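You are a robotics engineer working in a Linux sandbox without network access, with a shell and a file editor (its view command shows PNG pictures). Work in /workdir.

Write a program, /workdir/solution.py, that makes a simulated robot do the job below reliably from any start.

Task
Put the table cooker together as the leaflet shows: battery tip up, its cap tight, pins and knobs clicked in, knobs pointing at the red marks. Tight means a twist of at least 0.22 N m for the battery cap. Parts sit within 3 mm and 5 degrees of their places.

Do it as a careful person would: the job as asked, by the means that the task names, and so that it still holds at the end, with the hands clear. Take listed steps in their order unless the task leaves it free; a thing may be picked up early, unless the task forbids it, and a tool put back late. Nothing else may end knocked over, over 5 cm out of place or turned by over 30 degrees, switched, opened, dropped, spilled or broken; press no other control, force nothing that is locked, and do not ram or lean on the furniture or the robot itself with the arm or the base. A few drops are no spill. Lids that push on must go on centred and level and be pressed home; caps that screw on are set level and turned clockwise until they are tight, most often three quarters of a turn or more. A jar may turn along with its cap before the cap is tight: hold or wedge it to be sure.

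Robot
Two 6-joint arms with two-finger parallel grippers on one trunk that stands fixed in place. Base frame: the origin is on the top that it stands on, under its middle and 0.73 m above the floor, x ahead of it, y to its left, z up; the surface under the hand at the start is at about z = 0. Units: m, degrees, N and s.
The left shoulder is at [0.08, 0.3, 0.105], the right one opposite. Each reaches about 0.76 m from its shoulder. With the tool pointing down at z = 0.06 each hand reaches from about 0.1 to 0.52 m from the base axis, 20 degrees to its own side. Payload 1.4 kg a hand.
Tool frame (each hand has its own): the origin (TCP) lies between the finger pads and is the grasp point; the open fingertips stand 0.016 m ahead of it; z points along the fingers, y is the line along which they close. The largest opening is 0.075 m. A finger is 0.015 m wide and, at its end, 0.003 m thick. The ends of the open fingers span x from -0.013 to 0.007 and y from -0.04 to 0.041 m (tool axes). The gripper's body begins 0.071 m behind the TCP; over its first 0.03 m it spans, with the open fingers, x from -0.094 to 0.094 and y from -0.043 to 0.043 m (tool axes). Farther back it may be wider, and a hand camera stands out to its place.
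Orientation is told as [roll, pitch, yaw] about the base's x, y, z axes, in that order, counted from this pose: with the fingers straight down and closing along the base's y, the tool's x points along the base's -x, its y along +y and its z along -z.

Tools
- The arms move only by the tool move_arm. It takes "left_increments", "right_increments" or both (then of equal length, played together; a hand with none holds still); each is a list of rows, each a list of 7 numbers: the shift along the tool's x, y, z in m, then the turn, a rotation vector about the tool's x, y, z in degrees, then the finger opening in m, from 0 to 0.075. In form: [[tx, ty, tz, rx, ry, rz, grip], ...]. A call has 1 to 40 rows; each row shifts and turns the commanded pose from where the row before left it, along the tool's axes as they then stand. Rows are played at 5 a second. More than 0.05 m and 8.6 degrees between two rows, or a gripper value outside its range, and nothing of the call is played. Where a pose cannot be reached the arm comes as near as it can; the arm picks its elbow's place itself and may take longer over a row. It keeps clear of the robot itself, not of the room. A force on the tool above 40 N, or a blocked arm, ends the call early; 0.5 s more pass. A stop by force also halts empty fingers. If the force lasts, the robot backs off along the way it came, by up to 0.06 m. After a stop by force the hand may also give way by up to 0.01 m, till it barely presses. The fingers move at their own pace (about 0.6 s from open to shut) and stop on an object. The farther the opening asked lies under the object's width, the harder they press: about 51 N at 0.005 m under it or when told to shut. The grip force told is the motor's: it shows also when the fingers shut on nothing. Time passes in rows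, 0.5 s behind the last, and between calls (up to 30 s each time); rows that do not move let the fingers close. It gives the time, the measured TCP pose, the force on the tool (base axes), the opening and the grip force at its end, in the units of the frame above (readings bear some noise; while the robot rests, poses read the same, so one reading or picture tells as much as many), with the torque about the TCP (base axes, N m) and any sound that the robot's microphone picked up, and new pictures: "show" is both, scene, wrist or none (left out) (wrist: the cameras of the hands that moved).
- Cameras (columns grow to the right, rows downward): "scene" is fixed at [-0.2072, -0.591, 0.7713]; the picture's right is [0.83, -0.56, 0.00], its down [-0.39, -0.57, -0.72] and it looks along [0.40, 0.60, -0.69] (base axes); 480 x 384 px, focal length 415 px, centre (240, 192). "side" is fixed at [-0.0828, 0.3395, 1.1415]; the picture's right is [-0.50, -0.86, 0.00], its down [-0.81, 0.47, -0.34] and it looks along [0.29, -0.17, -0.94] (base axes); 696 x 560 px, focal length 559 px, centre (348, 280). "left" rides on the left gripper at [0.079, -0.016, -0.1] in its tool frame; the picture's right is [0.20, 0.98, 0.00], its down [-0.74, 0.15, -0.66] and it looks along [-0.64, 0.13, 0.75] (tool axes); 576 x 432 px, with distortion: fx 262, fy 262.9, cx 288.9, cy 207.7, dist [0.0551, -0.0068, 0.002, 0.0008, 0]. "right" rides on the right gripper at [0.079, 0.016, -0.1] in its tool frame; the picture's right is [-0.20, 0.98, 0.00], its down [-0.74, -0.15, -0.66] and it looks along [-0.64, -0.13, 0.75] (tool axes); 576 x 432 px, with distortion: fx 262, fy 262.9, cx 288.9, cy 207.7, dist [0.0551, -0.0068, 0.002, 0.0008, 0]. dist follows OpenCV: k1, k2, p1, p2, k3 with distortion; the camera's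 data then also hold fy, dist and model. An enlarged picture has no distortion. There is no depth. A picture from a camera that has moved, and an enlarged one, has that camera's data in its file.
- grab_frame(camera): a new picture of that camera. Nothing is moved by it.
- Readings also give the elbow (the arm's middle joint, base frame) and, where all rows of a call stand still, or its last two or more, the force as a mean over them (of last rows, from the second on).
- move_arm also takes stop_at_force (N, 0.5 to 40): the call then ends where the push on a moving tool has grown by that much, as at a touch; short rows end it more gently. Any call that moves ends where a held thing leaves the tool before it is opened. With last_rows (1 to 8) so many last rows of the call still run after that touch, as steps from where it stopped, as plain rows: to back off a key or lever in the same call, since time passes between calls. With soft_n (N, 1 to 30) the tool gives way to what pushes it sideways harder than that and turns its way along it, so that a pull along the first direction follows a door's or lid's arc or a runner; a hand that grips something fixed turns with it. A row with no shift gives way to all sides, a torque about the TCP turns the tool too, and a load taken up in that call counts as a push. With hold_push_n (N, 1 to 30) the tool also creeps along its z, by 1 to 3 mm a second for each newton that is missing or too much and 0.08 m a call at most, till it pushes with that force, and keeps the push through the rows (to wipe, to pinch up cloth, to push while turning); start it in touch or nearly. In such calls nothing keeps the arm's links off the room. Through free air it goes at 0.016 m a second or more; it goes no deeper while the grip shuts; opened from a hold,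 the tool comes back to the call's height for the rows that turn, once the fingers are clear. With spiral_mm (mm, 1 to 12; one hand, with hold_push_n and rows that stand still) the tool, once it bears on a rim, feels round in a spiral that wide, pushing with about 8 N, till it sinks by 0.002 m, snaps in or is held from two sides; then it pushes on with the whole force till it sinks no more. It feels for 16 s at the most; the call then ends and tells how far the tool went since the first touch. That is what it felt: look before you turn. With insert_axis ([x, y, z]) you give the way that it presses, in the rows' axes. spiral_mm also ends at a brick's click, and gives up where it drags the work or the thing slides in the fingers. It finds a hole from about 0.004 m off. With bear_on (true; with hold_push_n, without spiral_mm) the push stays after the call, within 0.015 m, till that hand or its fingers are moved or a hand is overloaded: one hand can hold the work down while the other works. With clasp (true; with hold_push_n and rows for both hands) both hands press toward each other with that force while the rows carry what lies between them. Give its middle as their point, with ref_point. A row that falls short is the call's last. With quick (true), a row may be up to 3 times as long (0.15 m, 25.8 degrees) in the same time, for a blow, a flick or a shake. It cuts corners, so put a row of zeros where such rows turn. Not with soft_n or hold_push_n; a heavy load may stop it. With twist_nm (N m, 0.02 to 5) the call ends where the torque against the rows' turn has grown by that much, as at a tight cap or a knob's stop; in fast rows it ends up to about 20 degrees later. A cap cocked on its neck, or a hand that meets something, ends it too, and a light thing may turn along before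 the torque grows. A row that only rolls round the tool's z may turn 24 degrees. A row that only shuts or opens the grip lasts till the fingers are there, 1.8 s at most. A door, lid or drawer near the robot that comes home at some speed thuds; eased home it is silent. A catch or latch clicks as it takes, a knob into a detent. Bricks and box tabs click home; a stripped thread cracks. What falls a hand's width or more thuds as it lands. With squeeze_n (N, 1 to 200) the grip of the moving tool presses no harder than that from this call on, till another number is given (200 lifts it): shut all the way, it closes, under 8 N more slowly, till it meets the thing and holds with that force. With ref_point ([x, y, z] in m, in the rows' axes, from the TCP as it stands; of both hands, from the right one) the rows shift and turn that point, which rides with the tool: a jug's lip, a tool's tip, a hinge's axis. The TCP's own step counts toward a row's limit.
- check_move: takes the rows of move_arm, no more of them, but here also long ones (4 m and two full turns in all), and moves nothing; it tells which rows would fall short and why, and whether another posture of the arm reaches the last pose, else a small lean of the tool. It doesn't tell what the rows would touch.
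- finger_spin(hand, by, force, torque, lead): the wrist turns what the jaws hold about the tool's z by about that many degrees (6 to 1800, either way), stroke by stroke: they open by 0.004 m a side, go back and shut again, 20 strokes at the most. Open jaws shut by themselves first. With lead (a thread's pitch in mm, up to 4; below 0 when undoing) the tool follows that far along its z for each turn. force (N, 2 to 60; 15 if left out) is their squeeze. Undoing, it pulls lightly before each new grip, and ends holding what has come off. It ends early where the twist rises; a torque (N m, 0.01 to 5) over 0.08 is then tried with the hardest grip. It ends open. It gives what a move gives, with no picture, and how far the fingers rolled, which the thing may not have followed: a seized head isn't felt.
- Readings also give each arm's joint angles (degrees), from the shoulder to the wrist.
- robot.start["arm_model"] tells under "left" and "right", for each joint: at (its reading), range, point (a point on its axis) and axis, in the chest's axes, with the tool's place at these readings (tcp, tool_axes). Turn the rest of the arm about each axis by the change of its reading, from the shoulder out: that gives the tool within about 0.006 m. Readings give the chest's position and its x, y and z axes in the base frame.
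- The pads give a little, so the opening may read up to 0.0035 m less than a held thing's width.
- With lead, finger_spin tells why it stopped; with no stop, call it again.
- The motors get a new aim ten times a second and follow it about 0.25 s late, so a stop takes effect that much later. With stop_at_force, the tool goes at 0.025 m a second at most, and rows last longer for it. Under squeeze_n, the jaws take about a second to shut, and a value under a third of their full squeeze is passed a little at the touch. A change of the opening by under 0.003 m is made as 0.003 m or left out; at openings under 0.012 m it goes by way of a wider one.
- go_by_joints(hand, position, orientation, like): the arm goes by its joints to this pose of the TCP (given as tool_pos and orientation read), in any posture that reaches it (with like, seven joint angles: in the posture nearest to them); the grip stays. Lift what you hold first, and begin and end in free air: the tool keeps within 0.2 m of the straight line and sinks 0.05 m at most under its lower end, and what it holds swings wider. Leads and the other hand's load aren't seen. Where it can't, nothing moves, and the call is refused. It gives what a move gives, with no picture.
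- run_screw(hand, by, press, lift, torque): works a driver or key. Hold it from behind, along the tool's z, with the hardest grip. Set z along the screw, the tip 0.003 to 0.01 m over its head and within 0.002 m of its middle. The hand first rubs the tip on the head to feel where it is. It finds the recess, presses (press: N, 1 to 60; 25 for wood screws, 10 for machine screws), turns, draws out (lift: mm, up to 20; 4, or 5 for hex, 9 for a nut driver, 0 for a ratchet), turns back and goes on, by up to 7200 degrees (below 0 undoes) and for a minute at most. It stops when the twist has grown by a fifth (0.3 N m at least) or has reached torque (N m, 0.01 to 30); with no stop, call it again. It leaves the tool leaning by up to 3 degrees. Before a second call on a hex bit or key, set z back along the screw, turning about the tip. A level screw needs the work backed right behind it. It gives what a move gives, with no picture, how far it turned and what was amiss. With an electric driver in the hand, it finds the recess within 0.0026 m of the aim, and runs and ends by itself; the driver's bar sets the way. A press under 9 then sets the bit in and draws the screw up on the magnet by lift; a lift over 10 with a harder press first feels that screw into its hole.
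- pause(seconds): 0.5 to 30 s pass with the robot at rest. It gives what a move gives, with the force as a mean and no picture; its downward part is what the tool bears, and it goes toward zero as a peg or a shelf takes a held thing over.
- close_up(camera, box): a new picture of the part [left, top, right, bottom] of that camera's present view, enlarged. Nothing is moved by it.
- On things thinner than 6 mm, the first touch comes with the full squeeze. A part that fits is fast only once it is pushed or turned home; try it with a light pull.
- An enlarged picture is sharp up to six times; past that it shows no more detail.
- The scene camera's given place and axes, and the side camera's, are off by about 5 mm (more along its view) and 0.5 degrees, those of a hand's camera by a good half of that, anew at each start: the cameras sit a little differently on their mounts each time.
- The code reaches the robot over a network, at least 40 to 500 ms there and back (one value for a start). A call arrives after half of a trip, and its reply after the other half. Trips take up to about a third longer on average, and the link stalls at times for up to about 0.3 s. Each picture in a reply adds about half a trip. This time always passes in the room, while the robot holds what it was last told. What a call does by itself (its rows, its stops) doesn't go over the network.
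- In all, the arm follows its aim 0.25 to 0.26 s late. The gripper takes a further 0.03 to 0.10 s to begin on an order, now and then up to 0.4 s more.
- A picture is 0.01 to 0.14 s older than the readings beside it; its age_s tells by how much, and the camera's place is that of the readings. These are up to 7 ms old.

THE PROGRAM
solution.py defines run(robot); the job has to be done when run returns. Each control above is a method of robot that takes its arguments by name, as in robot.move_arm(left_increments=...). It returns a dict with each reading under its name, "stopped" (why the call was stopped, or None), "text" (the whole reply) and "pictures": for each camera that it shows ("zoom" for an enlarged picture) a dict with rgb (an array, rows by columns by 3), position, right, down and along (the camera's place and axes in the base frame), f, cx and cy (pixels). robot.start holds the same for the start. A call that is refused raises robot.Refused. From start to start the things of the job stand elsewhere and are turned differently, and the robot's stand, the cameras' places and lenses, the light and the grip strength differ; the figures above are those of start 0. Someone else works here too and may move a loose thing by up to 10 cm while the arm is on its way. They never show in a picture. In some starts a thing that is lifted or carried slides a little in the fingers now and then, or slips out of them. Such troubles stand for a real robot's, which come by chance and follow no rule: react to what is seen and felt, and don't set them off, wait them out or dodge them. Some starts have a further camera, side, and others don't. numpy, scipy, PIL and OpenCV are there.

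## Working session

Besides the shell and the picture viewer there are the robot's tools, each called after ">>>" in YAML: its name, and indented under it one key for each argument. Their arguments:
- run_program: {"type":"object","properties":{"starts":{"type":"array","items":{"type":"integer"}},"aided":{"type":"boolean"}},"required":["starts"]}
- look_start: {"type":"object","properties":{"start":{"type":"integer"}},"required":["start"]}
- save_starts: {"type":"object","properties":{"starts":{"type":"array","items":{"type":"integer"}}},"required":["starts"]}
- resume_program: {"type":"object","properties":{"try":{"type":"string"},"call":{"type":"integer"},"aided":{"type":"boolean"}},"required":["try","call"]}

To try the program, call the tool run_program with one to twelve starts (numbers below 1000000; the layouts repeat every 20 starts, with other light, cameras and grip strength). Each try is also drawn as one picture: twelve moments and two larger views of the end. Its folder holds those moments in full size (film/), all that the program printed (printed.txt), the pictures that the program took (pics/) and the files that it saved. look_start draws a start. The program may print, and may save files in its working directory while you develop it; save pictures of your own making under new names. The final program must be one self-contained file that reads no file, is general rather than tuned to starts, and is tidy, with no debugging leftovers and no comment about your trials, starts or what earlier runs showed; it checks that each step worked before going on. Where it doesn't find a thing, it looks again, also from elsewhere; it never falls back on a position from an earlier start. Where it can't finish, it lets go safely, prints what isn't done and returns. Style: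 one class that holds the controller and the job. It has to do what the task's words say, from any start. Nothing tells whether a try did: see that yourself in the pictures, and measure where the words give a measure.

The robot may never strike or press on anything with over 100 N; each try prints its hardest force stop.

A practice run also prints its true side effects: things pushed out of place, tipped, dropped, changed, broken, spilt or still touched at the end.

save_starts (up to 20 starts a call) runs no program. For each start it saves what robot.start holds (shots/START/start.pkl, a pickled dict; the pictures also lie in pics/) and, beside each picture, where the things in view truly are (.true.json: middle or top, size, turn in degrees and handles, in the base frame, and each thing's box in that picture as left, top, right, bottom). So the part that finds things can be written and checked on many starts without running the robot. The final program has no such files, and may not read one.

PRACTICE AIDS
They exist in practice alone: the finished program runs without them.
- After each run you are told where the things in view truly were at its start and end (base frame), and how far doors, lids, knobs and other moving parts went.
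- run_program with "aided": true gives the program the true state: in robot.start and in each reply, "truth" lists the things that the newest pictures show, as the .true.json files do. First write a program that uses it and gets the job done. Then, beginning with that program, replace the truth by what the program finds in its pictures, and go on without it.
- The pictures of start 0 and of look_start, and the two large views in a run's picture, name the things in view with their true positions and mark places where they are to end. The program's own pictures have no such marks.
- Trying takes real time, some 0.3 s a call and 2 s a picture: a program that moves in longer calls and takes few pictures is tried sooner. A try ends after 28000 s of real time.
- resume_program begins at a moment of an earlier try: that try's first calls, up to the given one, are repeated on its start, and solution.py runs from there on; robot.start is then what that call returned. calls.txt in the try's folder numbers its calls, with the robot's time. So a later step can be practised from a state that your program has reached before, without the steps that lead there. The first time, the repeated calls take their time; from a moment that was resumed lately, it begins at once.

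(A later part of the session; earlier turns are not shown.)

```bash
cd /workdir/dev; cat src/4_vision.py src/5_colour.py
```

```text
# ---------------------------------------------------------------- pictures

def told_pose(picture):
    u, _, v = np.linalg.svd(np.c_[picture['right'], picture['down'], picture['along']])
    return pose(u @ v, picture['position'])


def make_view(picture, T, wood=None):
    """A picture with its lens and the camera's pose T."""
    tones = np.log(picture['rgb'].astype(np.float32) + 20)
    return Record(rgb=picture['rgb'], tones=tones, T=T, size=np.array(tones.shape[1::-1]),
                  f=np.array([picture['f'], picture.get('fy') or picture['f']]),
                  centre=np.array([picture['cx'], picture['cy']]), dist=picture.get('dist'),
                  blurred={}, wood=wood, labels=None)


def project(view, points):
    """Pixels of points in the camera's frame."""
    depth = np.maximum(points[..., 2], .4 * norm(points[..., :2], axis=-1) + 1e-6)
    x, y = points[..., 0] / depth, points[..., 1] / depth
    if view.dist is not None:
        k1, k2, p1, p2, k3 = view.dist
        r = x * x + y * y
        gain = 1 + np.minimum(r, 3) * (k1 + np.minimum(r, 3) * (k2 + np.minimum(r, 3) * k3))
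        x, y = x * gain + 2 * p1 * x * y + p2 * (r + 2 * x * x), y * gain + p1 * (r + 2 * y * y) + 2 * p2 * x * y
    return view.centre + view.f * np.stack([x, y], -1)


def unproject(view, pixels):
    """Rays through pixels, in the camera's frame."""
    rays = np.ones(np.shape(pixels)[:-1] + (3,))
    rays[..., :2] = (pixels - view.centre) / view.f
    for _ in range(6):
        rays[..., :2] += .9 * (pixels - project(view, rays)) / view.f
    return rays


def inside(view, pixels, border=0):
    return ((pixels > border) & (pixels < view.size - border)).all(-1)


def sample(image, pixels):
    grid = np.atleast_3d(pixels).reshape(-1, pixels.shape[-2], 2).astype(np.float32) - .5
    values = cv2.remap(image, grid[..., 0], grid[..., 1], cv2.INTER_LINEAR, borderMode=cv2.BORDER_REPLICATE)
    return values.reshape(pixels.shape[:-1] + image.shape[2:])


def on_level(view, pixels, z):
    """Where the rays through pixels meet the level z."""
    rays = unproject(view, pixels) @ view.T[:3, :3].T
    return view.T[:3, 3] + rays * (z - view.T[2, 3]) / np.minimum(rays[..., 2:], -1e-3)


def smoothed(view, sigma):
    if sigma not in view.blurred:
        view.blurred[sigma] = cv2.GaussianBlur(view.tones, (0, 0), sigma)
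    return view.blurred[sigma]


def model_edges(view, solids, T, scenery, spacing, border=4):
    """Pixels, normals, edge numbers and pose derivatives of the edges that show of solids at T."""
    eye, to_camera = apply(inv(T), view.T[:3, 3]), inv(view.T) @ T
    step = spacing * max(box_distance(*bounds(solids), eye), .08) / view.f[0]
    P, tangents, numbers = outline(solids, eye, step)
    keep = inside(view, project(view, apply(to_camera, P)), border)
    keep[keep] = in_sight([(solids, T), *scenery], apply(T, P[keep]), view.T[:3, 3])
    P, tangents, seen = P[keep], tangents[keep], apply(to_camera, P[keep])
    pixels = project(view, seen)
    G = np.stack([project(view, seen + 1e-5 * axis) - pixels for axis in to_camera[:3, :3].T], -1) / 1e-5
    normals = np.einsum('nij,nj->ni', G, tangents)[:, ::-1] * [-1, 1]
    normals /= norm(normals, axis=1)[:, None] + 1e-9
    g = np.einsum('ni,nij->nj', normals, G)
    return Record(pixels=pixels, normals=normals, numbers=numbers[keep], J=np.c_[g, np.cross(P, g)], points=P)


def picture_edges(view, edges, width):
    """Offsets and strengths of the four likeliest picture edges along each model normal."""
    steps = np.arange(-int(3 * width) - 5, int(3 * width) + 6)
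    lines = edges.pixels[:, None] + steps[:, None] * edges.normals[:, None]
    aside = edges.normals[:, None, ::-1] * [1, -1]
    tones = sum(sample(smoothed(view, .7 if width < 3 else 1.2), lines + a * aside) for a in (-1.5, 0, 1.5))
    slope = norm(tones[:, 2:] - tones[:, :-2], axis=2) / 6
    a, b, c = slope[:, :-2], slope[:, 1:-1], slope[:, 2:]
    peak = (b > a) & (b >= c)
    offsets = steps[2:-2] + np.where(peak, .5 * (a - c) / np.minimum(a - 2 * b + c, -1e-9), 0)
    strengths = peak * b * b / (b * b + .025 ** 2)
    best = np.argsort(-strengths * np.exp(-.12 * (offsets / width) ** 2), 1)[:, :4]
    return np.take_along_axis(offsets, best, 1), np.take_along_axis(strengths, best, 1)


def rival_edges(edges, spacing):
    """Offsets along each normal of other model edges that run alongside."""
    near = cKDTree(edges.pixels).query(edges.pixels, min(16, len(edges.pixels)))[1]
    D, n = edges.pixels[near] - edges.pixels[:, None], edges.normals[:, None]
    alongside = ((edges.numbers[near] != edges.numbers[:, None]) & (abs((edges.normals[near] * n).sum(2)) > .9)
                 & (abs(D[..., 0] * n[..., 1] - D[..., 1] * n[..., 0]) < .6 * spacing))
    offsets = np.where(alongside, (D * n).sum(2), 1e3)
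    return np.take_along_axis(offsets, np.argsort(abs(offsets), 1)[:, :3], 1)


def fit(view, solids, T, prior, doubt, scenery=(), widths=(8, 5, 3, 2, 1.3, 1), spacing=6):
    """Move solids from T onto the picture's edges, given a prior pose and its covariance."""
    weight = inv(doubt)
    for width in widths:
        edges = model_edges(view, solids, T, scenery, spacing)
        if len(edges.pixels) < 12:
            return Record(T=T, score=0, doubt=doubt)
        offsets, strengths = picture_edges(view, edges, width)
        rivals, J, step, pull = rival_edges(edges, spacing), edges.J, np.zeros(6), weight @ offset(prior, T)
        for _ in range(8):
            misses = offsets - (J @ step)[:, None]
            own = np.exp(-.5 * (misses / width) ** 2)
            others = np.exp(-.5 * ((misses[..., None] - rivals[:, None]) / width) ** 2).sum(2)
            votes = strengths * own / (own + others + .3)
            total = votes.sum(1) + 1e-12
            weighted = J.T * np.minimum(total, .8) / (2 * width * width)
            step = np.linalg.solve(weighted @ J + weight, weighted @ ((votes * offsets).sum(1) / total) - pull)
        T = nudge(T, step)
    return Record(T=T, score=(strengths * own).max(1).mean(), doubt=inv(weighted @ J + weight))


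def slide(view, solids, T, reach, scenery=(), cell=3, count=1):
    """The best (score, pose) pairs among sideways shifts of up to reach pixels."""
    edges = model_edges(view, solids, T, scenery, 2 * cell, -reach // 2)
    if len(edges.pixels) < 12:
        return []
    small = cv2.resize(smoothed(view, .6 * cell), None, fx=1 / cell, fy=1 / cell, interpolation=cv2.INTER_AREA)
    gx, gy = cv2.Sobel(small, -1, 1, 0) / 8, cv2.Sobel(small, -1, 0, 1) / 8
    xx, yy, xy = (gx * gx).sum(2), (gy * gy).sum(2), (gx * gy).sum(2)
    r = int(reach / cell) + 1
    fields = [np.pad(g / (xx + yy + .02 ** 2), 2 * r + 2) for g in (xx - yy, 2 * xy, .3 * (xx + yy))]
    scores = np.zeros((2 * r + 1, 2 * r + 1), np.float32)
    for (u, v), (a, b) in zip((edges.pixels / cell).astype(int) + r + 2, edges.normals):
        window = np.s_[v:v + 2 * r + 1, u:u + 2 * r + 1]
        scores += fields[0][window] * (a * a - b * b) + fields[1][window] * (2 * a * b) + fields[2][window]
    peaks = np.argwhere(scores == cv2.dilate(scores, np.ones((5, 5))))
    middle, found = edges.pixels.mean(0), []
    for v, u in sorted(peaks, key=lambda i: -scores[tuple(i)])[:count]:
        rays = unproject(view, np.array([middle, middle + cell * np.array([u - r, v - r])]))
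        moved = view.T @ swing(*rays) @ inv(view.T) @ T
        found.append((scores[v, u] / len(edges.pixels), moved))
    return found


COLOURS = ('wood', 'light', 'dark', 'brass', 'copper', 'red', 'blue', 'brown')


def shades(view):
    """Brightness, redness and blueness of each pixel."""
    tones = np.log(cv2.GaussianBlur(view.rgb.astype(np.float32), (0, 0), 1) + 4)
    return np.stack([tones.mean(2), tones[..., 0] - tones[..., 1], tones[..., 2] - tones[..., 1]], -1)


def wood_shade(views):
    """The shade of the table top as one camera shows it."""
    S = np.vstack([shades(view)[::4, ::4].reshape(-1, 3) for view in views])
    return np.median(S[(S[:, 0] > 3.8) & (abs(S[:, 1] - .3) < .18) & (abs(S[:, 2] + .5) < .28)], 0)


def colours(view):
    """For each pixel its index in COLOURS, judged against the table top."""
    if view.labels is None:
        bright, red, blue = np.moveaxis(shades(view) - view.wood, -1, 0)
        warm = red + .55 * blue
        wood = ((abs(blue) < .12) & (abs(warm) < .06) & (bright > -.8)).astype(np.float32)
        window = (int(.35 * view.f[0]) | 1,) * 2
        bright = bright - cv2.blur(bright * wood, window) / (cv2.blur(wood, window) + .003)
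        view.labels = np.select(
            [(warm > .3) & (blue > -.6 * warm + .2), (warm > .15) & (red > .22), (blue < -.3) & (warm < -.1),
             blue > .6, (bright < -.35) & (blue > .14), blue > .16, warm > .055],
            [5, 4, 3, 6, 2, 1, 7]).astype(np.uint8)
    return view.labels


def colour_at(view, pixels):
    u, v = np.moveaxis(np.clip(pixels, 0, view.size - 1).astype(int), -1, 0)
    return colours(view)[v, u]


def corners(solids, T):
    return apply(T, list(product(*zip(*bounds(solids)))))


def likeness(view, solids, T, scenery=()):
    """How well the picture's colours match solids at T, from 0 to 1."""
    frame = project(view, apply(inv(view.T), corners(solids, T)))
    low, high = np.maximum(frame.min(0) - 3, 0), np.minimum(frame.max(0) + 3, view.size)
    if (high - low).min() < 4:
        return 0
    pixels = np.stack(np.meshgrid(*np.linspace(low, high, 44).T), -1).reshape(-1, 2)
    eye, ends = view.T[:3, 3], apply(view.T, 2 * unproject(view, pixels))
    hits = [cast(S, apply(inv(U), eye), (ends - eye) @ U[:3, :3]) for S, U in [(solids, T), *scenery]]
    depths, which = np.array([t for t, _ in hits]), hits[0][1]
    wanted = np.array([COLOURS.index(s.colour) if s.colour else -1 for s in solids] + [-1])[which]
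    own, bare = (wanted >= 0) & (depths.argmin(0) == 0), depths.min(0) == 1
    if own.sum() < 20:
        return 0
    found = colour_at(view, pixels)
    spill = (found[bare] == np.bincount(wanted[own]).argmax()).sum()
    return (found == wanted)[own].sum() / (own.sum() + spill)


def blobs(view, mask):
    """Middle, least and greatest width of each patch of the mask that has wood around it."""
    mask = cv2.morphologyEx(mask.astype(np.uint8), cv2.MORPH_OPEN, np.ones((2, 2)))
    found = []
    for contour in cv2.findContours(cv2.dilate(mask, np.ones((3, 3))), cv2.RETR_CCOMP, cv2.CHAIN_APPROX_NONE)[0]:
        pixels = contour[:, 0] + .5
        if -cv2.contourArea(contour, True) < 35:
            continue
        outward = pixels - pixels.mean(0)
        around = pixels + 4 * outward / (norm(outward, axis=1)[:, None] + 1e-9)
        bare = ((colour_at(view, around) == 0) & inside(view, around)).mean()
        (x, y), sides, _ = cv2.minAreaRect((on_level(view, pixels, 8 * MM)[:, :2] / MM).astype(np.float32))
        centre, sides = np.array([x, y, 8]) * MM, np.sort(sides) * MM
        away = norm(centre - view.T[:3, 3])
        if bare > .2 and away < min(.6, 1.7 * view.T[2, 3]):
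            found.append(Record(centre=centre, width=sides[0] - 1.5 * away / view.f[0], length=sides[1], bare=bare))
    return found


def grid(xs, ys, step, z=0):
    x, y = np.meshgrid(np.arange(*xs, step), np.arange(*ys, step), indexing='ij')
    return np.stack([x, y, np.full_like(x, z)], -1)


def spot_large(view, solids, count=4):
    """Likely poses of a big flat-topped thing, from its top's outline and colour."""
    step, top = 4 * MM, solids[0]
    pixels = project(view, apply(inv(view.T), cells := grid((-.1, .75), (-.3, .85), step, top.high[2])))
    shown = inside(view, pixels, 2).astype(np.float32)
    tones = cv2.GaussianBlur(sample(smoothed(view, .7), pixels), (0, 0), 1.2)
    gx, gy = cv2.Sobel(tones, -1, 0, 1) / 8, cv2.Sobel(tones, -1, 1, 0) / 8
    xx, yy, xy = (gx * gx).sum(2), (gy * gy).sum(2), (gx * gy).sum(2)
    fields = [shown * g / (xx + yy + .02 ** 2) for g in (xx - yy, 2 * xy)]
    fields.append(shown * (colour_at(view, pixels) == COLOURS.index(top.colour)))
    middle = (top.low + top.high) / 2 * [1, 1, 0]
    points, tangents, _ = outline(solids, middle + 9 * Z + MM * X, step / 2)
    fill = grid(*np.c_[top.low, top.high][:2], step).reshape(-1, 3)
    r, found = int(norm(top.high - middle) / step) + 3, []
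    for R in turn(2, np.arange(-180, 180, 4) * DEG):
        a, b = apply(R, tangents)[:, :2].T
        scores = 0
        for field, where, value in zip(fields, (points, points, fill), (b * b - a * a, -2 * a * b, .5)):
            kernel = np.zeros((2 * r + 1,) * 2, np.float32)
            np.add.at(kernel, tuple((apply(R, where - middle)[:, :2] / step + r + .5).astype(int).T),
                      value / len(where))
            scores = scores + cv2.filter2D(field, -1, kernel, borderType=cv2.BORDER_CONSTANT)
        best = np.unravel_index(scores.argmax(), scores.shape)
        found.append((scores[best], shift(*cells[best][:2]) @ R @ pose(p=-middle)))
    chosen = []
    for _, T in sorted(found, key=lambda f: -f[0]):
        if all(norm(offset(U, T) * [30, 30, 30, 0, 0, 4]) > 1 for U in chosen):
            chosen.append(T)
    return chosen[:count]


def ball_gap(balls, others):
    """Distance of each ball from the nearest of the others."""
    gap = box_distance((others[:, :3] - others[:, 3:]).min(0), (others[:, :3] + others[:, 3:]).max(0), balls[:, :3])
    near = gap < .08
    gap[near] = (norm(balls[near, None, :3] - others[:, :3], axis=2) - others[:, 3]).min(1)
    return gap - balls[:, 3]


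def clear_of_balls(balls, points, eye):
    """Which points no ball hides from the eye."""
    rays, centres = points - eye, balls[:, :3] - eye
    length, along = (rays * rays).sum(1)[:, None], rays @ centres.T
    t = np.clip(along / length, 0, 1)
    return ((centres * centres).sum(1) - 2 * t * along + t * t * length > balls[:, 3] ** 2).all(1)
```

```bash
cd /workdir/dev; cat src/6_class.py
```

```text
# ---------------------------------------------------------------- the room

CELLS = grid((-.14, .86), (-.6, .92), 5 * MM)
POLE = np.vstack([beads((0, 0, 10), (0, 0, 60), 58), beads((-25, 0, 100), (-160, 0, 640), 34)])
BASE_PLATES = [block(box((22, 98), (y - 103, y + 103), (0, 8)), 'dark') for y in (300, -300)]
PARK = np.radians([15, -30, 95, 80, 0, 0])
DETOUR = 2.5
JOINT_WEIGHT = np.array([1, 1, 1, .6, .5, .4])


WALLS = [block(box((0, 2e3), (-3e3, 1e3), (0, 2e3))), block(box((-2e3, 1e3), (0, 2e3), (0, 2e3)))]
TABLE_DEPTH, LEAFLET_WIDTH = .8, .42


def leaflet_shape(foot, ys):
    """A leaflet and its stand, from the x of its foot and the y of its sides."""
    return block([(foot / MM + x, y / MM, z) for y in ys for x, z in ((0, 0), (149, 257), (160, 257), (170, 0))])


def find_corner(blue, seen):
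    """The corner between the front and the left wall, from where the table's hue ends."""
    steps = [(np.roll(blue, -1, k) - np.roll(blue, 1, k)) * np.roll(seen, -1, k) * np.roll(seen, 1, k) for k in (0, 1)]
    places, found = np.arange(.55, .9, MM), []
    for R in turn(2, np.arange(-6, 6, .25) * DEG):
        along = np.moveaxis(CELLS @ R[:3, :3], -1, 0)
        lines = [cv2.GaussianBlur(np.histogram(a, places, weights=np.tanh(step / .08))[0], (1, 0), 1, sigmaY=3).ravel()
                 for a, step in zip(along, steps)]
        found.append((np.max(lines, 1), R @ shift(*places[np.argmax(lines, 1)])))
    strengths, corner = max(found, key=lambda f: f[0].sum())
    return corner if strengths.min() > 3 else None


def find_leaflets(paper, corner, cooker):
    """The leaflet behind the cooker, and whatever hides the front wall's foot at the table's far end."""
    cells, width = grid((-.3, -.05), (-1.4, 0), 5 * MM), round(LEAFLET_WIDTH / (5 * MM))
    paper = on_chart(paper, apply(corner, cells.reshape(-1, 3))).reshape(cells.shape[:2]).astype(np.float32)
    kernel = np.zeros((11, width + 12), np.float32)
    kernel[:3, 6:-6], kernel[3:, 6:-6], kernel[3:, :6], kernel[3:, -6:] = -1, 3 / 8, -3 / 8, -3 / 8
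    match = cv2.filter2D(paper - .5, -1, kernel, anchor=(6, 3), borderType=cv2.BORDER_CONSTANT)
    behind = abs(cells[..., 1] + LEAFLET_WIDTH / 2 - (inv(corner) @ cooker)[1, 3]) < .15
    row, column = np.unravel_index((match * behind).argmax(), match.shape)
    foot, side = cells[row, column, :2] - 2.5 * MM
    far = cells[0, np.argmax(np.cumsum(paper[row + 2:, :column + 1].mean(0) - .75)), 1]
    return [leaflet_shape(foot, (side, side + LEAFLET_WIDTH)), leaflet_shape(foot, (-2, far))]


def on_chart(values, points):
    """The values of the cells under the points."""
    index = ((points - CELLS[0, 0])[:, :2] / (5 * MM)).round().astype(int)
    return values[tuple(np.clip(index, 0, np.array(values.shape) - 1).T)]


def read_joints(reply, side):
    R = Rotation.from_euler('xyz', reply[side + '_orientation'], degrees=True).as_matrix()
    return inverse(SHOULDER[side], pose(R, reply[side + '_tool_pos']) @ DOWN)[0]


def interpolate(start, end, stride, angle):
    """Postures from start to end, so close that hand and wrist move by stride and turn by angle."""
    *_, wrist, tool = links(np.eye(4), np.linspace(start, end, 9))
    steps = offset(tool[:-1], tool[1:])
    count = 8 * max(norm(steps[:, :3], axis=1).max() / stride, norm(steps[:, 3:], axis=1).max() / angle,
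                    norm(np.diff(wrist[:, :3, 3], axis=0), axis=1).max() / stride)
    return np.linspace(start, end, int(count) + 2)


class CookerJob:
    """The controller of both arms and the job that it does."""

    def __init__(self, robot):
        self.robot, self.reply = robot, robot.start
        self.random = np.random.default_rng(1)
        self.arms = [self.new_arm(side) for side in SHOULDER]
        self.left, self.right = self.arms
        self.cooker = Record(name='cooker', kind='cooker', T=None)
        self.rack = Record(name='rack', kind='rack', T=None)
        self.parts = [Record(name=kind, kind=kind, seat=shift(x * MM, y * MM, z * MM) @ turn(2, angle * DEG),
                             T=None, merit=0, done=False) for kind, x, y, z, angle in STEPS]
        self.wide_views, self.examined = [], []
        self.room = Record(T=shift(.6, .54), solids=WALLS + [leaflet_shape(-.21, (-2, 0))], screens=[])
        self.chart, self.clutter, self.headroom = np.zeros(CELLS.shape), None, .115

    def new_arm(self, side):
        reading, picture = read_joints(self.reply, side), self.reply['pictures'][side]
        mount = inv(forward(SHOULDER[side], reading)) @ told_pose(picture)
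        return Record(side=side, home=reading, reading=reading, aim=reading, zero=np.zeros(6), sag=np.zeros(6), grip=OPEN,
                      told_root=SHOULDER[side], root=SHOULDER[side], told_mount=mount, mount=mount,
                      lens=make_view(picture, mount), wood=None,
                      park=PARK * [1 if side == 'left' else -1, 1, 1, 1, 1, 1],
                      part=None, hold=None, width=0, cooker_sights=[], finger_sights=[])

    # ------------------------------------------------------------ readings and pictures

    def call(self, control, **arguments):
        reply = getattr(self.robot, control)(**arguments)
        if 'left_tool_pos' in reply:
            self.reply = reply
            for arm in self.arms:
                arm.reading = read_joints(reply, arm.side)
        return reply

    def joints(self, arm):
        return arm.reading + arm.zero

    def tool(self, arm):
        return forward(arm.root, self.joints(arm))

    def opening(self, arm):
        return self.reply[arm.side + '_opening']

    def other(self, arm):
        return self.right if arm is self.left else self.left

    def picture(self, arm, points=None):
        """A view from the hand's camera, enlarged round the points if there are any."""
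        if points is None:
            picture = self.call('grab_frame', camera=arm.side)['pictures'][arm.side]
        else:
            size = arm.lens.size
            pixels = np.clip(project(arm.lens, apply(inv(self.tool(arm) @ arm.mount), points)), 0, size)
            half = size * np.clip((np.ptp(pixels, axis=0) / size).max() / 2, 1 / 12, .5)
            middle = np.clip((pixels.min(0) + pixels.max(0)) / 2, half, size - half)
            frame = np.r_[middle - half, middle + half].round().astype(int).tolist()
            picture = self.call('close_up', camera=arm.side, box=frame)['pictures']['zoom']
        arm.reading = inverse(arm.told_root, told_pose(picture) @ inv(arm.told_mount))[0]
        view = make_view(picture, self.tool(arm) @ arm.mount, arm.wood)
        view.arm, view.reading = arm, arm.reading
        return view

    # ------------------------------------------------------------ what is in the way

    def things(self, skip=()):
        """All that is known to stand on the table or to sit on the cooker."""
        left_out = [*skip, *(arm.part for arm in self.arms)]
        return [thing for thing in (self.cooker, self.rack, *self.parts)
                if thing.T is not None and not any(thing is other for other in left_out)]

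    def scenery(self, arm, skip=()):
        """Solids and poses of the things, the hand and what it holds."""
        tool = self.tool(arm)
        found = [(SHAPES[thing.kind], thing.T) for thing in self.things(skip)]
        found.append((finger_shapes(self.opening(arm)) + [PALM], tool))
        if arm.part and not any(arm.part is thing for thing in skip):
            found.append((SHAPES[arm.part.kind], tool @ arm.hold))
        return found

    def arm_balls(self, arm, q=None):
        frames = links(arm.root, self.joints(arm) if q is None else q)
        return np.concatenate([place_balls(T, balls) for T, balls in zip(frames, LINK_BALLS)], -2)

    def robot_balls(self, arm):
        """The pole and the other arm."""
        other = self.other(arm)
        fingers = place_balls(self.tool(other), np.array([[-.015, 0, -.02, .06]]))
        return np.vstack([POLE, self.arm_balls(other), fingers])

    def gaps(self, arm, q, opening, load=None, skip=()):
        """For postures and each ball of links, fingers, hand and load: its gap to anything, and its height."""
        frames = links(arm.root, q)
        hand = hand_balls(opening) if load is None else np.vstack([hand_balls(opening), load])
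        groups = [place_balls(T, balls) for T, balls in zip(frames, LINK_BALLS[:-1] + [hand])]
        balls = np.concatenate(groups[:0:-1], 1)
        flat = balls.reshape(-1, 4)
        gap = np.minimum(self.room_at(flat[:, :3], skip) - flat[:, 3], ball_gap(flat, self.robot_balls(arm)))
        gap, fingers = gap.reshape(len(q), -1), 2 * len(FINGER_BALLS)
        outer = np.concatenate([groups[4][:, :fingers:9], groups[4][:, fingers:]], 1)
        inner = np.concatenate([groups[0], groups[1], groups[2][:, :-2]], 1)
        own = norm(outer[:, :, None, :3] - inner[:, None, :, :3], axis=3) - outer[..., 3:] - inner[:, None, :, 3]
        gap[:, -1] = np.minimum(gap[:, -1], own.min((1, 2)) + .012)
        return gap, (balls[..., 2] - balls[..., 3])[:, :-len(LINK_BALLS[1])]

    def clearance(self, arm, q, opening, load=None, skip=()):
        """For each posture, the least gap to anything and the least height over the table."""
        return [values.min(1) for values in self.gaps(arm, q, opening, load, skip)]

    def room_at(self, points, skip=()):
        """How far points are from the room and from all that stands on the table."""
        gap = np.minimum(distance(self.room.solids, apply(inv(self.room.T), points)), distance(BASE_PLATES, points))
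        for thing in self.things(skip):
            span = corners(SHAPES[thing.kind], thing.T)
            away = box_distance(span.min(0), span.max(0), points)
            near = away < np.minimum(gap, .08)
            if near.any():
                away[near] = distance(SHAPES[thing.kind], apply(inv(thing.T), points[near]))
            gap = np.minimum(gap, away)
        if self.clutter is not None:
            gap = np.minimum(gap, np.hypot(on_chart(self.clutter, points), np.maximum(points[:, 2] - .07, 0)))
        return gap

    def load(self, arm):
        return place_balls(arm.hold, SKINS[arm.part.kind]) if arm.part else None

    # ------------------------------------------------------------ moving

    def play(self, arm, aims, **options):
        """Command a row of joint postures; tells whether they all ran."""
        aims = np.clip(aims, JOINT_MIN + .5 * DEG, JOINT_MAX - .5 * DEG)
        poses = forward(arm.told_root, np.vstack([arm.aim, aims]))
        steps = offset(poses[:-1], poses[1:])
        rows = np.c_[steps[:, :3], steps[:, 3:] / DEG, np.full(len(steps), arm.grip)]
        for first in range(0, len(rows), 40):
            reply = self.call('move_arm', **{arm.side + '_increments': rows[first:first + 40].tolist()}, **options)
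            if reply['stopped']:
                arm.aim = arm.reading
                return False
        arm.aim = aims[-1]
        return True

    def move(self, arm, aims, **options):
        if not self.play(arm, aims, **options):
            raise RuntimeError(f'the {arm.side} arm was stopped: {self.reply["stopped"]}')

    def glide(self, arm, postures, rest=2):
        """Follow straight joint paths through true postures, slowing at each."""
        aims = [arm.aim]
        for q in postures:
            end = q - arm.zero + arm.sag
            count = int(1.3 * len(interpolate(aims[-1], end, .04, 7.5 * DEG))) + 1
            pace = np.minimum(np.minimum(np.arange(count) + 1, count - np.arange(count)), max(count / 5, 1))
            aims += list(aims[-1] + (end - aims[-1]) * (np.cumsum(pace) / pace.sum())[:, None])
        self.move(arm, aims[1:] + aims[-1:] * rest)

    def route(self, arm, goal):
        """Postures on a free way to the goal: the shortest through a lazily checked road map."""
        start, opening, load = self.joints(arm), max(self.opening(arm), arm.grip), self.load(arm)
        ends = np.array([start, goal])
        end_gaps, end_heights = self.clearance(arm, ends, opening, load)
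        end_points = forward(arm.root, ends)[:, :3, 3]

        def free(q):
            gap, height = self.clearance(arm, q, opening, load)
            away = norm((forward(arm.root, q)[:, None, :3, 3] - end_points)[..., :2], axis=2)
            return ((gap > np.minimum((end_gaps - 2 * MM - .2 * abs(end_gaps) + .2 * away).min(1), .018))
                    & (height > np.minimum((end_heights - 2 * MM + .6 * away).min(1), self.headroom)))

        nodes, checked = ends, {}
        for scatter in (0, .2, .35, .6, .9, .9):
            if scatter:
                mix = self.random.choice([0, 1, .3, .5, .7], (70, 1))
                fresh = start + mix * (goal - start) + scatter * self.random.normal(size=(70, 6))
                fresh[:, 1:4] += (PARK - fresh)[:, 1:4] * self.random.uniform(0, scatter, (70, 1))
                fresh = np.clip(fresh, JOINT_MIN + 3 * DEG, JOINT_MAX - 3 * DEG)
                nodes = np.vstack([nodes, fresh[self.well_posed(arm, fresh) & free(fresh)]])
            lengths = norm((nodes[:, None] - nodes) * JOINT_WEIGHT, axis=2) + .15
            for _ in range(120):
                for edge in [edge for edge, ok in checked.items() if not ok]:
                    lengths[edge] = lengths[edge[::-1]] = 0
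                before, path = dijkstra(lengths, indices=1, return_predecessors=True)[1], [0]
                if before[0] < 0:
                    break
                while path[-1] != 1:
                    path.append(before[path[-1]])
                for edge in zip(path, path[1:]):
                    if edge not in checked:
                        q = interpolate(*nodes[list(edge)], .012, 6 * DEG)
                        checked[edge] = self.well_posed(arm, q).all() and free(q[::4]).all() and free(q).all()
                    if not checked[edge]:
                        break
                else:
                    return nodes[path[1:]]
        raise RuntimeError(f'no free way for the {arm.side} arm')

    def ease(self, arm, target, shake=(2.6, 1.3), speed=.02, rows=10):
        """Go straight to a tool pose, with a slight shake that frees the joints of their friction."""
        start = forward(arm.root, arm.aim + arm.zero - arm.sag)
        way = offset(start, target)
        count = int(max(norm(way[:3]) / (.2 * speed), norm(way[3:]) / (2 * DEG))) + 1
        q = inverse(arm.root, nudge(start, way * np.minimum(np.arange(1, count + rows + 1) / count, 1)[:, None]))[0]
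        size = np.r_[np.full(count, shake[0]), np.linspace(*shake, rows)] * (-1) ** np.arange(len(q))
        wobble = size[:, None] * dead_band(q[-1]) * [1, 1, -1, 1, 1, 1]
        widest = norm(offset(forward(arm.root, q + wobble), forward(arm.root, q - wobble))[:, 3:], axis=1)
        wobble *= np.minimum(6.2 * DEG / (widest + 1e-9), 1)[:, None]
        self.move(arm, np.vstack([q + wobble, q[-1]]) - arm.zero + arm.sag)

    def settle(self, arm, target, tolerance):
        """Bring the tool, or the part in it, to rest within a tolerance, learning how the joints sag."""
        goal, point = inverse(arm.root, target)[0], arm.hold if arm.part else np.eye(4)
        for _ in range(5):
            self.ease(arm, target, speed=.04)
            error = offset(self.tool(arm) @ point, target @ point)
            arm.sag = np.clip(arm.sag + .7 * (goal - self.joints(arm)), -2 * DEG, 2 * DEG)
            if max(norm(error[:3]), .04 * norm(error[3:])) < tolerance:
                break
        return error

    def set_grip(self, arm, opening):
        arm.grip = opening
        self.move(arm, [arm.aim])

    def well_posed(self, arm, q):
        """Which postures the arm will really take when it is told their tool poses."""
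        again, room = inverse(arm.root, forward(arm.root, q))
        return (room > -4 * DEG) & (abs(again - q).max(-1) < 1e-4)

    def travel(self, arm, goal, rest=2):
        """Go to a posture, with the other arm out of the way."""
        self.park(self.other(arm))
        self.glide(arm, self.route(arm, goal), rest)

    def parked(self, arm):
        return abs(self.joints(arm) - arm.park).max() < 6 * DEG

    def park(self, arm):
        if not self.parked(arm):
            self.glide(arm, self.route(arm, arm.park), 0)

    def postures(self, arm, tools):
        """True joint angles for tool poses, and the room left at the joint limits."""
        q, room = inverse(arm.root, tools)
        return q, np.minimum(room + 3 * DEG, np.minimum(q - arm.zero - JOINT_MIN, JOINT_MAX - q + arm.zero).min(-1))
```

```bash
cd /workdir/dev; cat src/7_survey.py src/8_search.py
```

```text
    # ------------------------------------------------------------ viewpoints

    def viewpoints(self, arm, targets, near, far, steep=40, count=60):
        """Free postures from which the camera sees one of the targets clear of the hand."""
        uniform, tries = self.random.uniform, 6000
        target = targets[self.random.integers(len(targets), size=tries)]
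        rise = np.arcsin(uniform(np.sin(steep * DEG), 1, tries))
        eye = (pose(p=target) @ turn(2, uniform(-np.pi, np.pi, tries)) @ turn(1, np.pi / 2 + rise)
               @ shift(z=-uniform(near, far, tries)) @ turn(2, uniform(-np.pi, np.pi, tries))
               @ turn(0, uniform(-24, -8, tries) * DEG) @ turn(1, uniform(-15, 15, tries) * DEG))
        q, room = self.postures(arm, eye @ inv(arm.mount))
        good = np.flatnonzero(room > 4 * DEG)[:3 * count]
        if len(good):
            gap, height = self.clearance(arm, q[good], arm.grip, self.load(arm))
            good = good[(gap > .02) & (height > self.headroom)][:count]
        return q[good], eye[good]

    def visible(self, arm, q, points, skip=(), screened=True):
        """Which points the hand's camera shows in a posture."""
        tool = forward(arm.root, q)
        eye = tool @ arm.mount
        shown = inside(arm.lens, project(arm.lens, apply(inv(eye), points)), 4)
        scenery = [(SHAPES[thing.kind], thing.T) for thing in self.things(skip)]
        scenery += [(finger_shapes(arm.grip) + [PALM], tool), (BASE_PLATES, np.eye(4))]
        if screened:
            scenery.append((self.room.screens, self.room.T @ shift(y=.008)))
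        shown[shown] = in_sight(scenery, points[shown], eye[:3, 3])
        balls = np.vstack([self.robot_balls(arm), self.arm_balls(arm, q)[:-len(LINK_BALLS[-1])]])
        shown[shown] = clear_of_balls(balls, points[shown], eye[:3, 3])
        return shown

    # ------------------------------------------------------------ calibration

    def find_large(self, view, solids, slack):
        """Search a whole picture for the cooker or the rack; slack is the camera's doubt in degrees."""
        best = Record(score=0)
        for T in spot_large(view, solids):
            doubt = spread(8, (slack, slack, 5)) + spread(2, slack, inv(T) @ view.T)
            found = fit(view, solids, T, T, doubt, widths=(7, 5, 3, 2, 1.2), spacing=4)
            found.score *= np.sqrt(likeness(view, solids, found.T))
            best = max(best, found, key=lambda f: f.score)
        return best

    def glimpse_cooker(self):
        """A first idea of the cooker's place, from the fixed cameras."""
        found = []
        for camera in ('scene', 'side'):
            if camera in self.robot.start['pictures']:
                picture = self.call('grab_frame', camera=camera)['pictures'][camera]
                view = make_view(picture, told_pose(picture))
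                view.wood = wood_shade([view])
                found.append(self.find_large(view, SHAPES['cooker'], .6))
        best = max(found, key=lambda f: f.score)
        self.cooker.T = upright(best.T) if best.score > .3 else None

    def calibrate(self, arm):
        """Look at the cooker and the fingers from varied postures, to learn the arm's true geometry."""
        solids, visited = SHAPES['cooker'], [self.joints(arm)]
        marks = grid((-.08, .09), (-.16, .08), .04, TOP * MM + MM).reshape(-1, 3)
        for _ in range(14):
            if len(arm.cooker_sights) == 6:
                return
            known = self.cooker.T is not None
            targets = apply(self.cooker.T, marks) if known else grid((.2, .5), (0, .4), .05).reshape(-1, 3)
            q, _ = self.viewpoints(arm, targets[[len(targets) // 2]], .2, .3 if arm is self.left else .5, 35)
            novelty = norm(q[:, None] - visited, axis=2).min(1)
            shown = np.array([self.visible(arm, p, targets).mean() for p in q])
            visited.append(q[np.argmax(np.minimum(novelty, 1.6) * np.minimum(shown, .85) ** 2)])
            self.travel(arm, visited[-1], 5)
            wide = self.wide_view(arm)
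            self.sight_fingers(arm, wide)
            found = self.sight_cooker(arm, wide)
            if found:
                arm.cooker_sights.append((wide.reading, inv(wide.T) @ found.T, found.doubt))
                self.solve_calibration(found.T)
        if len(arm.cooker_sights) < 4:
            raise RuntimeError(f'the {arm.side} camera cannot make out the cooker')

    def wide_view(self, arm):
        view = self.picture(arm)
        self.wide_views.append(view)
        arm.wood = view.wood = wood_shade([v for v in self.wide_views if v.arm is arm][:6])
        return view

    def sight_fingers(self, arm, view):
        """Measure where the camera sits on the hand from the outline of the open fingers."""
        solids, T = finger_shapes(OPEN), self.tool(arm)
        for _, start in slide(view, solids, T, 12, cell=2):
            found = fit(view, solids, start, T, spread(3, .3, arm.mount), widths=(4, 3, 2, 1.5, 1, 1), spacing=4)
            if found.score > .65:
                arm.finger_sights.append((inv(view.T) @ found.T, found.doubt))

    def sight_cooker(self, arm, view):
        """The cooker's pose as a camera that is not yet calibrated sees it."""
        solids, hand = SHAPES['cooker'], self.scenery(arm)[-1:]
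        best = Record(score=0)
        if self.cooker.T is not None:
            doubt = spread(10, 2) + spread(5, 4, inv(self.cooker.T) @ view.T)
            for _, T in slide(view, solids, self.cooker.T, 42, hand, count=2):
                found = fit(view, solids, T, self.cooker.T, doubt, hand, (10, 7, 5, 3, 2, 1.2), 4)
                best = max(best, found, key=lambda f: f.score)
        if best.score < .6:
            best = self.find_large(view, solids, 3)
            if best.score < .3:
                return None
        close = self.picture(arm, corners(solids, best.T))
        found = fit(close, solids, best.T, best.T, spread(10, 3), hand, (4, 3, 2, 1.3, 1, 1))
        found.T = view.T @ inv(close.T) @ found.T
        view.reading = close.reading
        return found if found.score > .55 else None

    def solve_calibration(self, seen):
        """Fit the joints' zeros, the mounts of cameras and arms and the cooker's place to all sights so far."""
        guess = upright(seen)
        per_arm = np.repeat([.6 * DEG, 2.3 * DEG, 3 * MM, .3 * DEG, 2.5 * MM, .6 * DEG], [3, 3, 3, 3, 3, 2])
        scale = np.r_[.1, .1, .2, per_arm, per_arm]

        def geometry(arm, zero, mount, home_error, lean):
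            # The readings are nearly right about where the hand stands in its home posture.
            root = nudge(arm.told_root, np.r_[0, 0, 0, lean, 0])
            drift = (forward(root, arm.home + zero) - forward(arm.told_root, arm.home))[:3, 3]
            return zero, nudge(arm.told_mount, mount), pose(p=home_error - drift) @ root

        def unpack(x):
            x = x * scale
            return guess @ shift(*x[:2]) @ turn(2, x[2]), [
                geometry(arm, *np.split(own, [6, 12, 15])) for arm, own in zip(self.arms, x[3:].reshape(2, -1))]

        def stacked(sights, slack):
            *values, T, doubt = map(np.array, zip(*sights))
            doubt = doubt + [spread(*slack, inv(U)) for U in T]
            return *values, T, inv(np.linalg.cholesky(doubt))

        cooker_sights = [a.cooker_sights and stacked(a.cooker_sights, (.5, .15)) for a in self.arms]
        finger_sights = [a.finger_sights and stacked(a.finger_sights, (.1, .02)) for a in self.arms]

        def misfit(x):
            cooker, arms = unpack(x)
            residuals = [x]
            for arm, (zero, mount, root), of_cooker, of_fingers in zip(self.arms, arms, cooker_sights, finger_sights):
                if of_cooker:
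                    readings, T, whiten = of_cooker
                    error = offset(T, inv(forward(root, readings + zero) @ mount) @ cooker)
                    residuals.append((whiten @ error[..., None]).ravel())
                if of_fingers:
                    T, whiten = of_fingers
                    residuals.append((whiten @ offset(T, inv(mount))[..., None]).ravel())
            return np.concatenate(residuals)

        solution = least_squares(misfit, 0 * scale, loss='soft_l1', f_scale=2)
        self.cooker.T, arms = unpack(solution.x)
        for arm, geometry in zip(self.arms, arms):
            arm.zero, arm.mount, arm.root = geometry
        return solution.fun[len(scale):]

    def prepare(self):
        """Draw both hands in and up, then calibrate both arms."""
        for arm in self.arms:
            self.glide(arm, [np.r_[arm.reading[0], PARK[1:]], arm.park], 0)
        self.glimpse_cooker()
        for arm in self.arms:
            self.calibrate(arm)

    # ------------------------------------------------------------ finding the things

    def open_table(self, view, screened=True):
        """Mask of the pixels in which nothing that is known hides the table."""
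        pixels = grid((1.5, view.size[0]), (1.5, view.size[1]), 3)[..., :2]
        points = on_level(view, pixels, 3 * MM).reshape(-1, 3)
        free = apply(inv(self.room.T), points)[:, 0] > (-TABLE_DEPTH if self.room.screens else -.74)
        free[free] = self.visible(view.arm, view.reading + view.arm.zero, points[free], screened=screened)
        free = cv2.erode(free.reshape(pixels.shape[:2]).T.astype(np.uint8), np.ones((3, 3)))
        return cv2.resize(free, view.size, interpolation=cv2.INTER_NEAREST)

    def add_to_chart(self, view):
        """Enter a wide view in the chart of the table; tells how sharply it shows each cell, and which are wood."""
        rays = CELLS - view.T[:3, 3]
        pixels = project(view, rays @ view.T[:3, :3])
        shown = inside(view, pixels, 4) & (sample(self.open_table(view, False), pixels) > 0)
        sharpness = shown * -rays[..., 2] / norm(rays, axis=2) ** 3 * .3 ** 2
        wood, blue = colour_at(view, pixels) == 0, sample(shades(view)[..., 2], pixels) - view.wood[2]
        self.chart += sharpness[..., None] ** 2 * np.stack([np.ones_like(blue), wood, blue], -1)
        return sharpness, wood

    def redraw_chart(self):
        """Chart all wide views anew; tells which cells are still worth a look."""
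        self.chart[:], interest = 0, 1
        for view in self.wide_views:
            view.T = forward(view.arm.root, view.reading + view.arm.zero) @ view.arm.mount
            sharpness, wood = self.add_to_chart(view)
            interest = interest * np.exp(-3 * sharpness * cv2.erode(wood.astype(np.uint8), np.ones((3, 3))))
        return interest

    def measure_room(self):
        """Find the walls and the leaflets in the chart."""
        weight = self.chart[..., 0] + 1e-9
        corner = find_corner(self.chart[..., 2] / weight, weight > 1e-4)
        if corner is not None:
            paper = np.where(weight > 1e-4, 1 - self.chart[..., 1] / weight, .8)
            self.room.T, self.room.screens = corner, WALLS + find_leaflets(paper, corner, self.cooker.T)

    def measure_clutter(self):
        """For each cell, the distance to what stands on the table and is no part of the job."""
        self.redraw_chart()
        self.measure_room()
        self.room.solids = self.room.screens or self.room.solids
        weight, wood, _ = np.moveaxis(self.chart, -1, 0)
        strange, cells = (weight > .01) & (wood < .15 * weight), CELLS.reshape(-1, 3)
        for solids, T in [(self.room.solids, self.room.T)] + [(SHAPES[t.kind], t.T) for t in self.things()]:
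            strange &= (distance(solids, apply(inv(T), cells)) > .022).reshape(strange.shape)
        strange &= CELLS[..., 0] > self.room.T[0, 3] - TABLE_DEPTH
        strange = cv2.morphologyEx(strange.astype(np.uint8), cv2.MORPH_OPEN, np.ones((4, 4)))
        self.clutter = (np.minimum(cv2.distanceTransform(1 - strange, cv2.DIST_L2, 5), 99) - 1) * 5 * MM

    def missing(self):
        return [part for part in self.parts if part.T is None]

    def survey(self):
        """Find the walls, the rack, all parts and what else stands about."""
        interest = self.redraw_chart()
        self.measure_room()
        self.search(interest + .02, self.parts)
        self.measure_clutter()
        self.wide_views, self.headroom = [], .075

    def search(self, interest, wanted):
        """Go from view to view, the most promising first, until the wanted parts are found."""
        arm, self.examined = self.left if self.parked(self.right) else self.right, []
        for _ in range(36):
            if self.room.screens and all(part.T is not None for part in wanted):
                return
            x, y, _ = np.moveaxis(CELLS @ self.room.T[:3, :3] - self.room.T[:3, 3] @ self.room.T[:3, :3], -1, 0)
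            worth = interest / (1 + (norm(CELLS - self.cooker.T[:3, 3], axis=2) / .6) ** 8)
            worth *= (x < 0) & (y < 0) & (x > -TABLE_DEPTH) if self.room.screens else 1
            arm, q = self.best_view(worth, arm)
            self.travel(arm, q, 4)
            view = self.wide_view(arm)
            sharpness, wood = self.add_to_chart(view)
            if self.clutter is None:
                self.measure_room()
            self.name_blobs(view)
            interest = interest * np.exp(-np.where(wood, 3, .8) * np.minimum(sharpness, 1))

    def best_view(self, worth, busy):
        """The arm and posture that show the most of the cells that are worth a look."""
        cells = CELLS.reshape(-1, 3)
        cells = cells[self.random.choice(len(cells), 1500, p=worth.ravel() / worth.sum())] + 2 * MM * Z
        cells = cells[in_sight([(SHAPES[t.kind], t.T) for t in self.things()] + [(BASE_PLATES, np.eye(4))]
                               + [(self.room.screens, self.room.T)], cells, 9 * Z)][:250]
        options = []
        for arm in self.arms:
            for q, eye in zip(*self.viewpoints(arm, cells, .2, .45, 45, 25)):
                rays = cells - eye[:3, 3]
                gain = self.visible(arm, q, cells) @ np.minimum(-rays[:, 2] ** 3 / norm(rays, axis=1) ** 5 * .1, 1)
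                options.append((gain * (1 if arm is busy else .6), arm, q))
        return max(options, key=lambda option: option[0])[1:]

    def name_blobs(self, view):
        """Take a closer look at the unknown patches of colour that may be missing parts."""
        labels, found = np.where(self.open_table(view), colours(view), 0), []
        if self.rack.T is None and (labels == COLOURS.index('brown')).sum() > 300:
            self.find_rack(view)
        for group in (['brass', 'blue'], ['copper', 'red'], ['dark'], ['light'], ['light', 'dark']):
            for blob in blobs(view, np.isin(labels, [COLOURS.index(c) for c in group])):
                blob.kinds = {kind for kind, (colour, width) in LOOKS.items() if colour in group
                              and .7 * width < blob.width < 1.3 * width + 7 * MM and blob.length < 1.5 * width + .06}
                found.append(blob)
        for blob in sorted(found, key=lambda blob: -blob.bare):
            wanted = blob.kinds & {part.kind for part in self.missing()}
            earlier = [seen_in is view for place, kinds, seen_in in self.examined
                       if wanted <= kinds and norm(place - blob.centre) < .3 * blob.width + 8 * MM]
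            if wanted and not any(earlier) and len(earlier) < 3:
                box = blob.centre + (.6 * blob.length + .015) * np.vstack([np.eye(3), -np.eye(3)])
                found = self.identify(self.picture(view.arm, box), blob.centre, blob.kinds)
                self.examined.append((blob.centre, set(LOOKS) if found else blob.kinds, view))
                if found:
                    self.note(found.kind, laid_down(found.kind, found.T), found.merit)

    def note(self, kind, T, merit):
        """Enter a find; of two finds in one place the better one stands."""
        for part in self.things([self.cooker, self.rack]):
            pairs = (kind, T, part.kind, part.T), (part.kind, part.T, kind, T)
            if any(distance(SHAPES[a], apply(inv(A) @ B, middle_of(b)[None]))[0] < -MM for a, A, b, B in pairs) or (
                    part.kind == kind and norm((part.T - T)[:3, 3]) < .02):
                if part.done or part.merit > merit:
                    return
                part.T = None
        for part in [part for part in self.missing() if part.kind == kind][:1]:
            part.T, part.merit = T, merit

    def find_rack(self, view):
        rough = self.find_large(view, FULL_RACK, .5)
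        if rough.score > .3:
            starts = rough.T @ shift(np.arange(-1, 2) * RACK_PITCH)
            close = self.picture(view.arm, np.vstack([corners(FULL_RACK, T) for T in starts]))
            found = max((fit(close, FULL_RACK, T, upright(T), spread((9, 9, 2), (.7, .7, 4)), self.scenery(view.arm),
                             (7, 5, 3, 2, 1.3, 1)) for T in starts), key=lambda f: f.score)
            ends = apply(found.T, [(x, 0, .06) for x in 2.3 * RACK_PITCH * np.array([-1, 1])])
            if found.score > .62 and self.visible(view.arm, self.joints(view.arm), ends).all():
                self.rack.T = upright(found.T)
                for T in self.rack.T @ RACK_SLOTS:
                    self.note('pot rest', T, 1)

    def identify(self, view, centre, kinds):
        """Which of the kinds of part lies at the centre, and how."""
        pixel, finds = project(view, apply(inv(view.T), centre)), []
        for kind in sorted(kinds):
            middles = apply(poses := lying_poses(kind), middle_of(kind)[None])[:, 0]
            guesses = [pose(p=on_level(view, pixel, middle[2]) - middle) @ T for T, middle in zip(poses, middles)]
            finds.append(self.match(view, kind, guesses, .1 * LOOKS[kind][1] + .012, self.scenery(view.arm)))
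        best = max(finds, key=lambda found: found.merit)
        whole = inside(view, project(view, apply(inv(view.T) @ best.T, SKINS[best.kind][:, :3]))).mean()
        return best if best.merit > (.6 if best.kind in PINS else .52) and whole > .75 else None

    def match(self, view, kind, guesses, reach, scenery, doubt=None):
        """The best fit of a part within reach of the guessed poses; by default it rests at their height."""
        solids, middle, eye = SHAPES[kind], middle_of(kind), view.T[:3, 3]
        pixels = reach * view.f[0] / norm(apply(guesses[0], middle) - eye)
        starts = [(score, T, guess) for guess in guesses
                  for score, T in slide(view, solids, guess, pixels, scenery, count=1 + (len(guesses) < 3))]
        best = Record(kind=kind, T=guesses[0], merit=0)
        for _, T, guess in sorted(starts, key=lambda start: -start[0])[:4]:
            old, ray = apply(guess, middle), apply(T, middle) - eye
            if doubt is None:
                T = pose(p=eye + ray * (old - eye)[2] / ray[2] - old) @ guess
                slack = spread((10, 10, 2.5), (.7, .7, 15), inv(T) @ pose(p=apply(T, middle)))
                slack += spread(0, (3, 3, 0), pose(p=middle)) * (kind in PINS)
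                found = fit(view, solids, T, T, slack, scenery, (7, 5, 3, 2, 1.5, 1.3))
            else:
                found = fit(view, solids, pose(p=eye + ray - old) @ guess, guess, doubt, scenery, (7, 5, 3, 2, 1.5, 1.3))
            found.kind, found.merit = kind, found.score * np.sqrt(likeness(view, solids, found.T, scenery))
            best = max(best, found, key=lambda f: f.merit)
        return best
```

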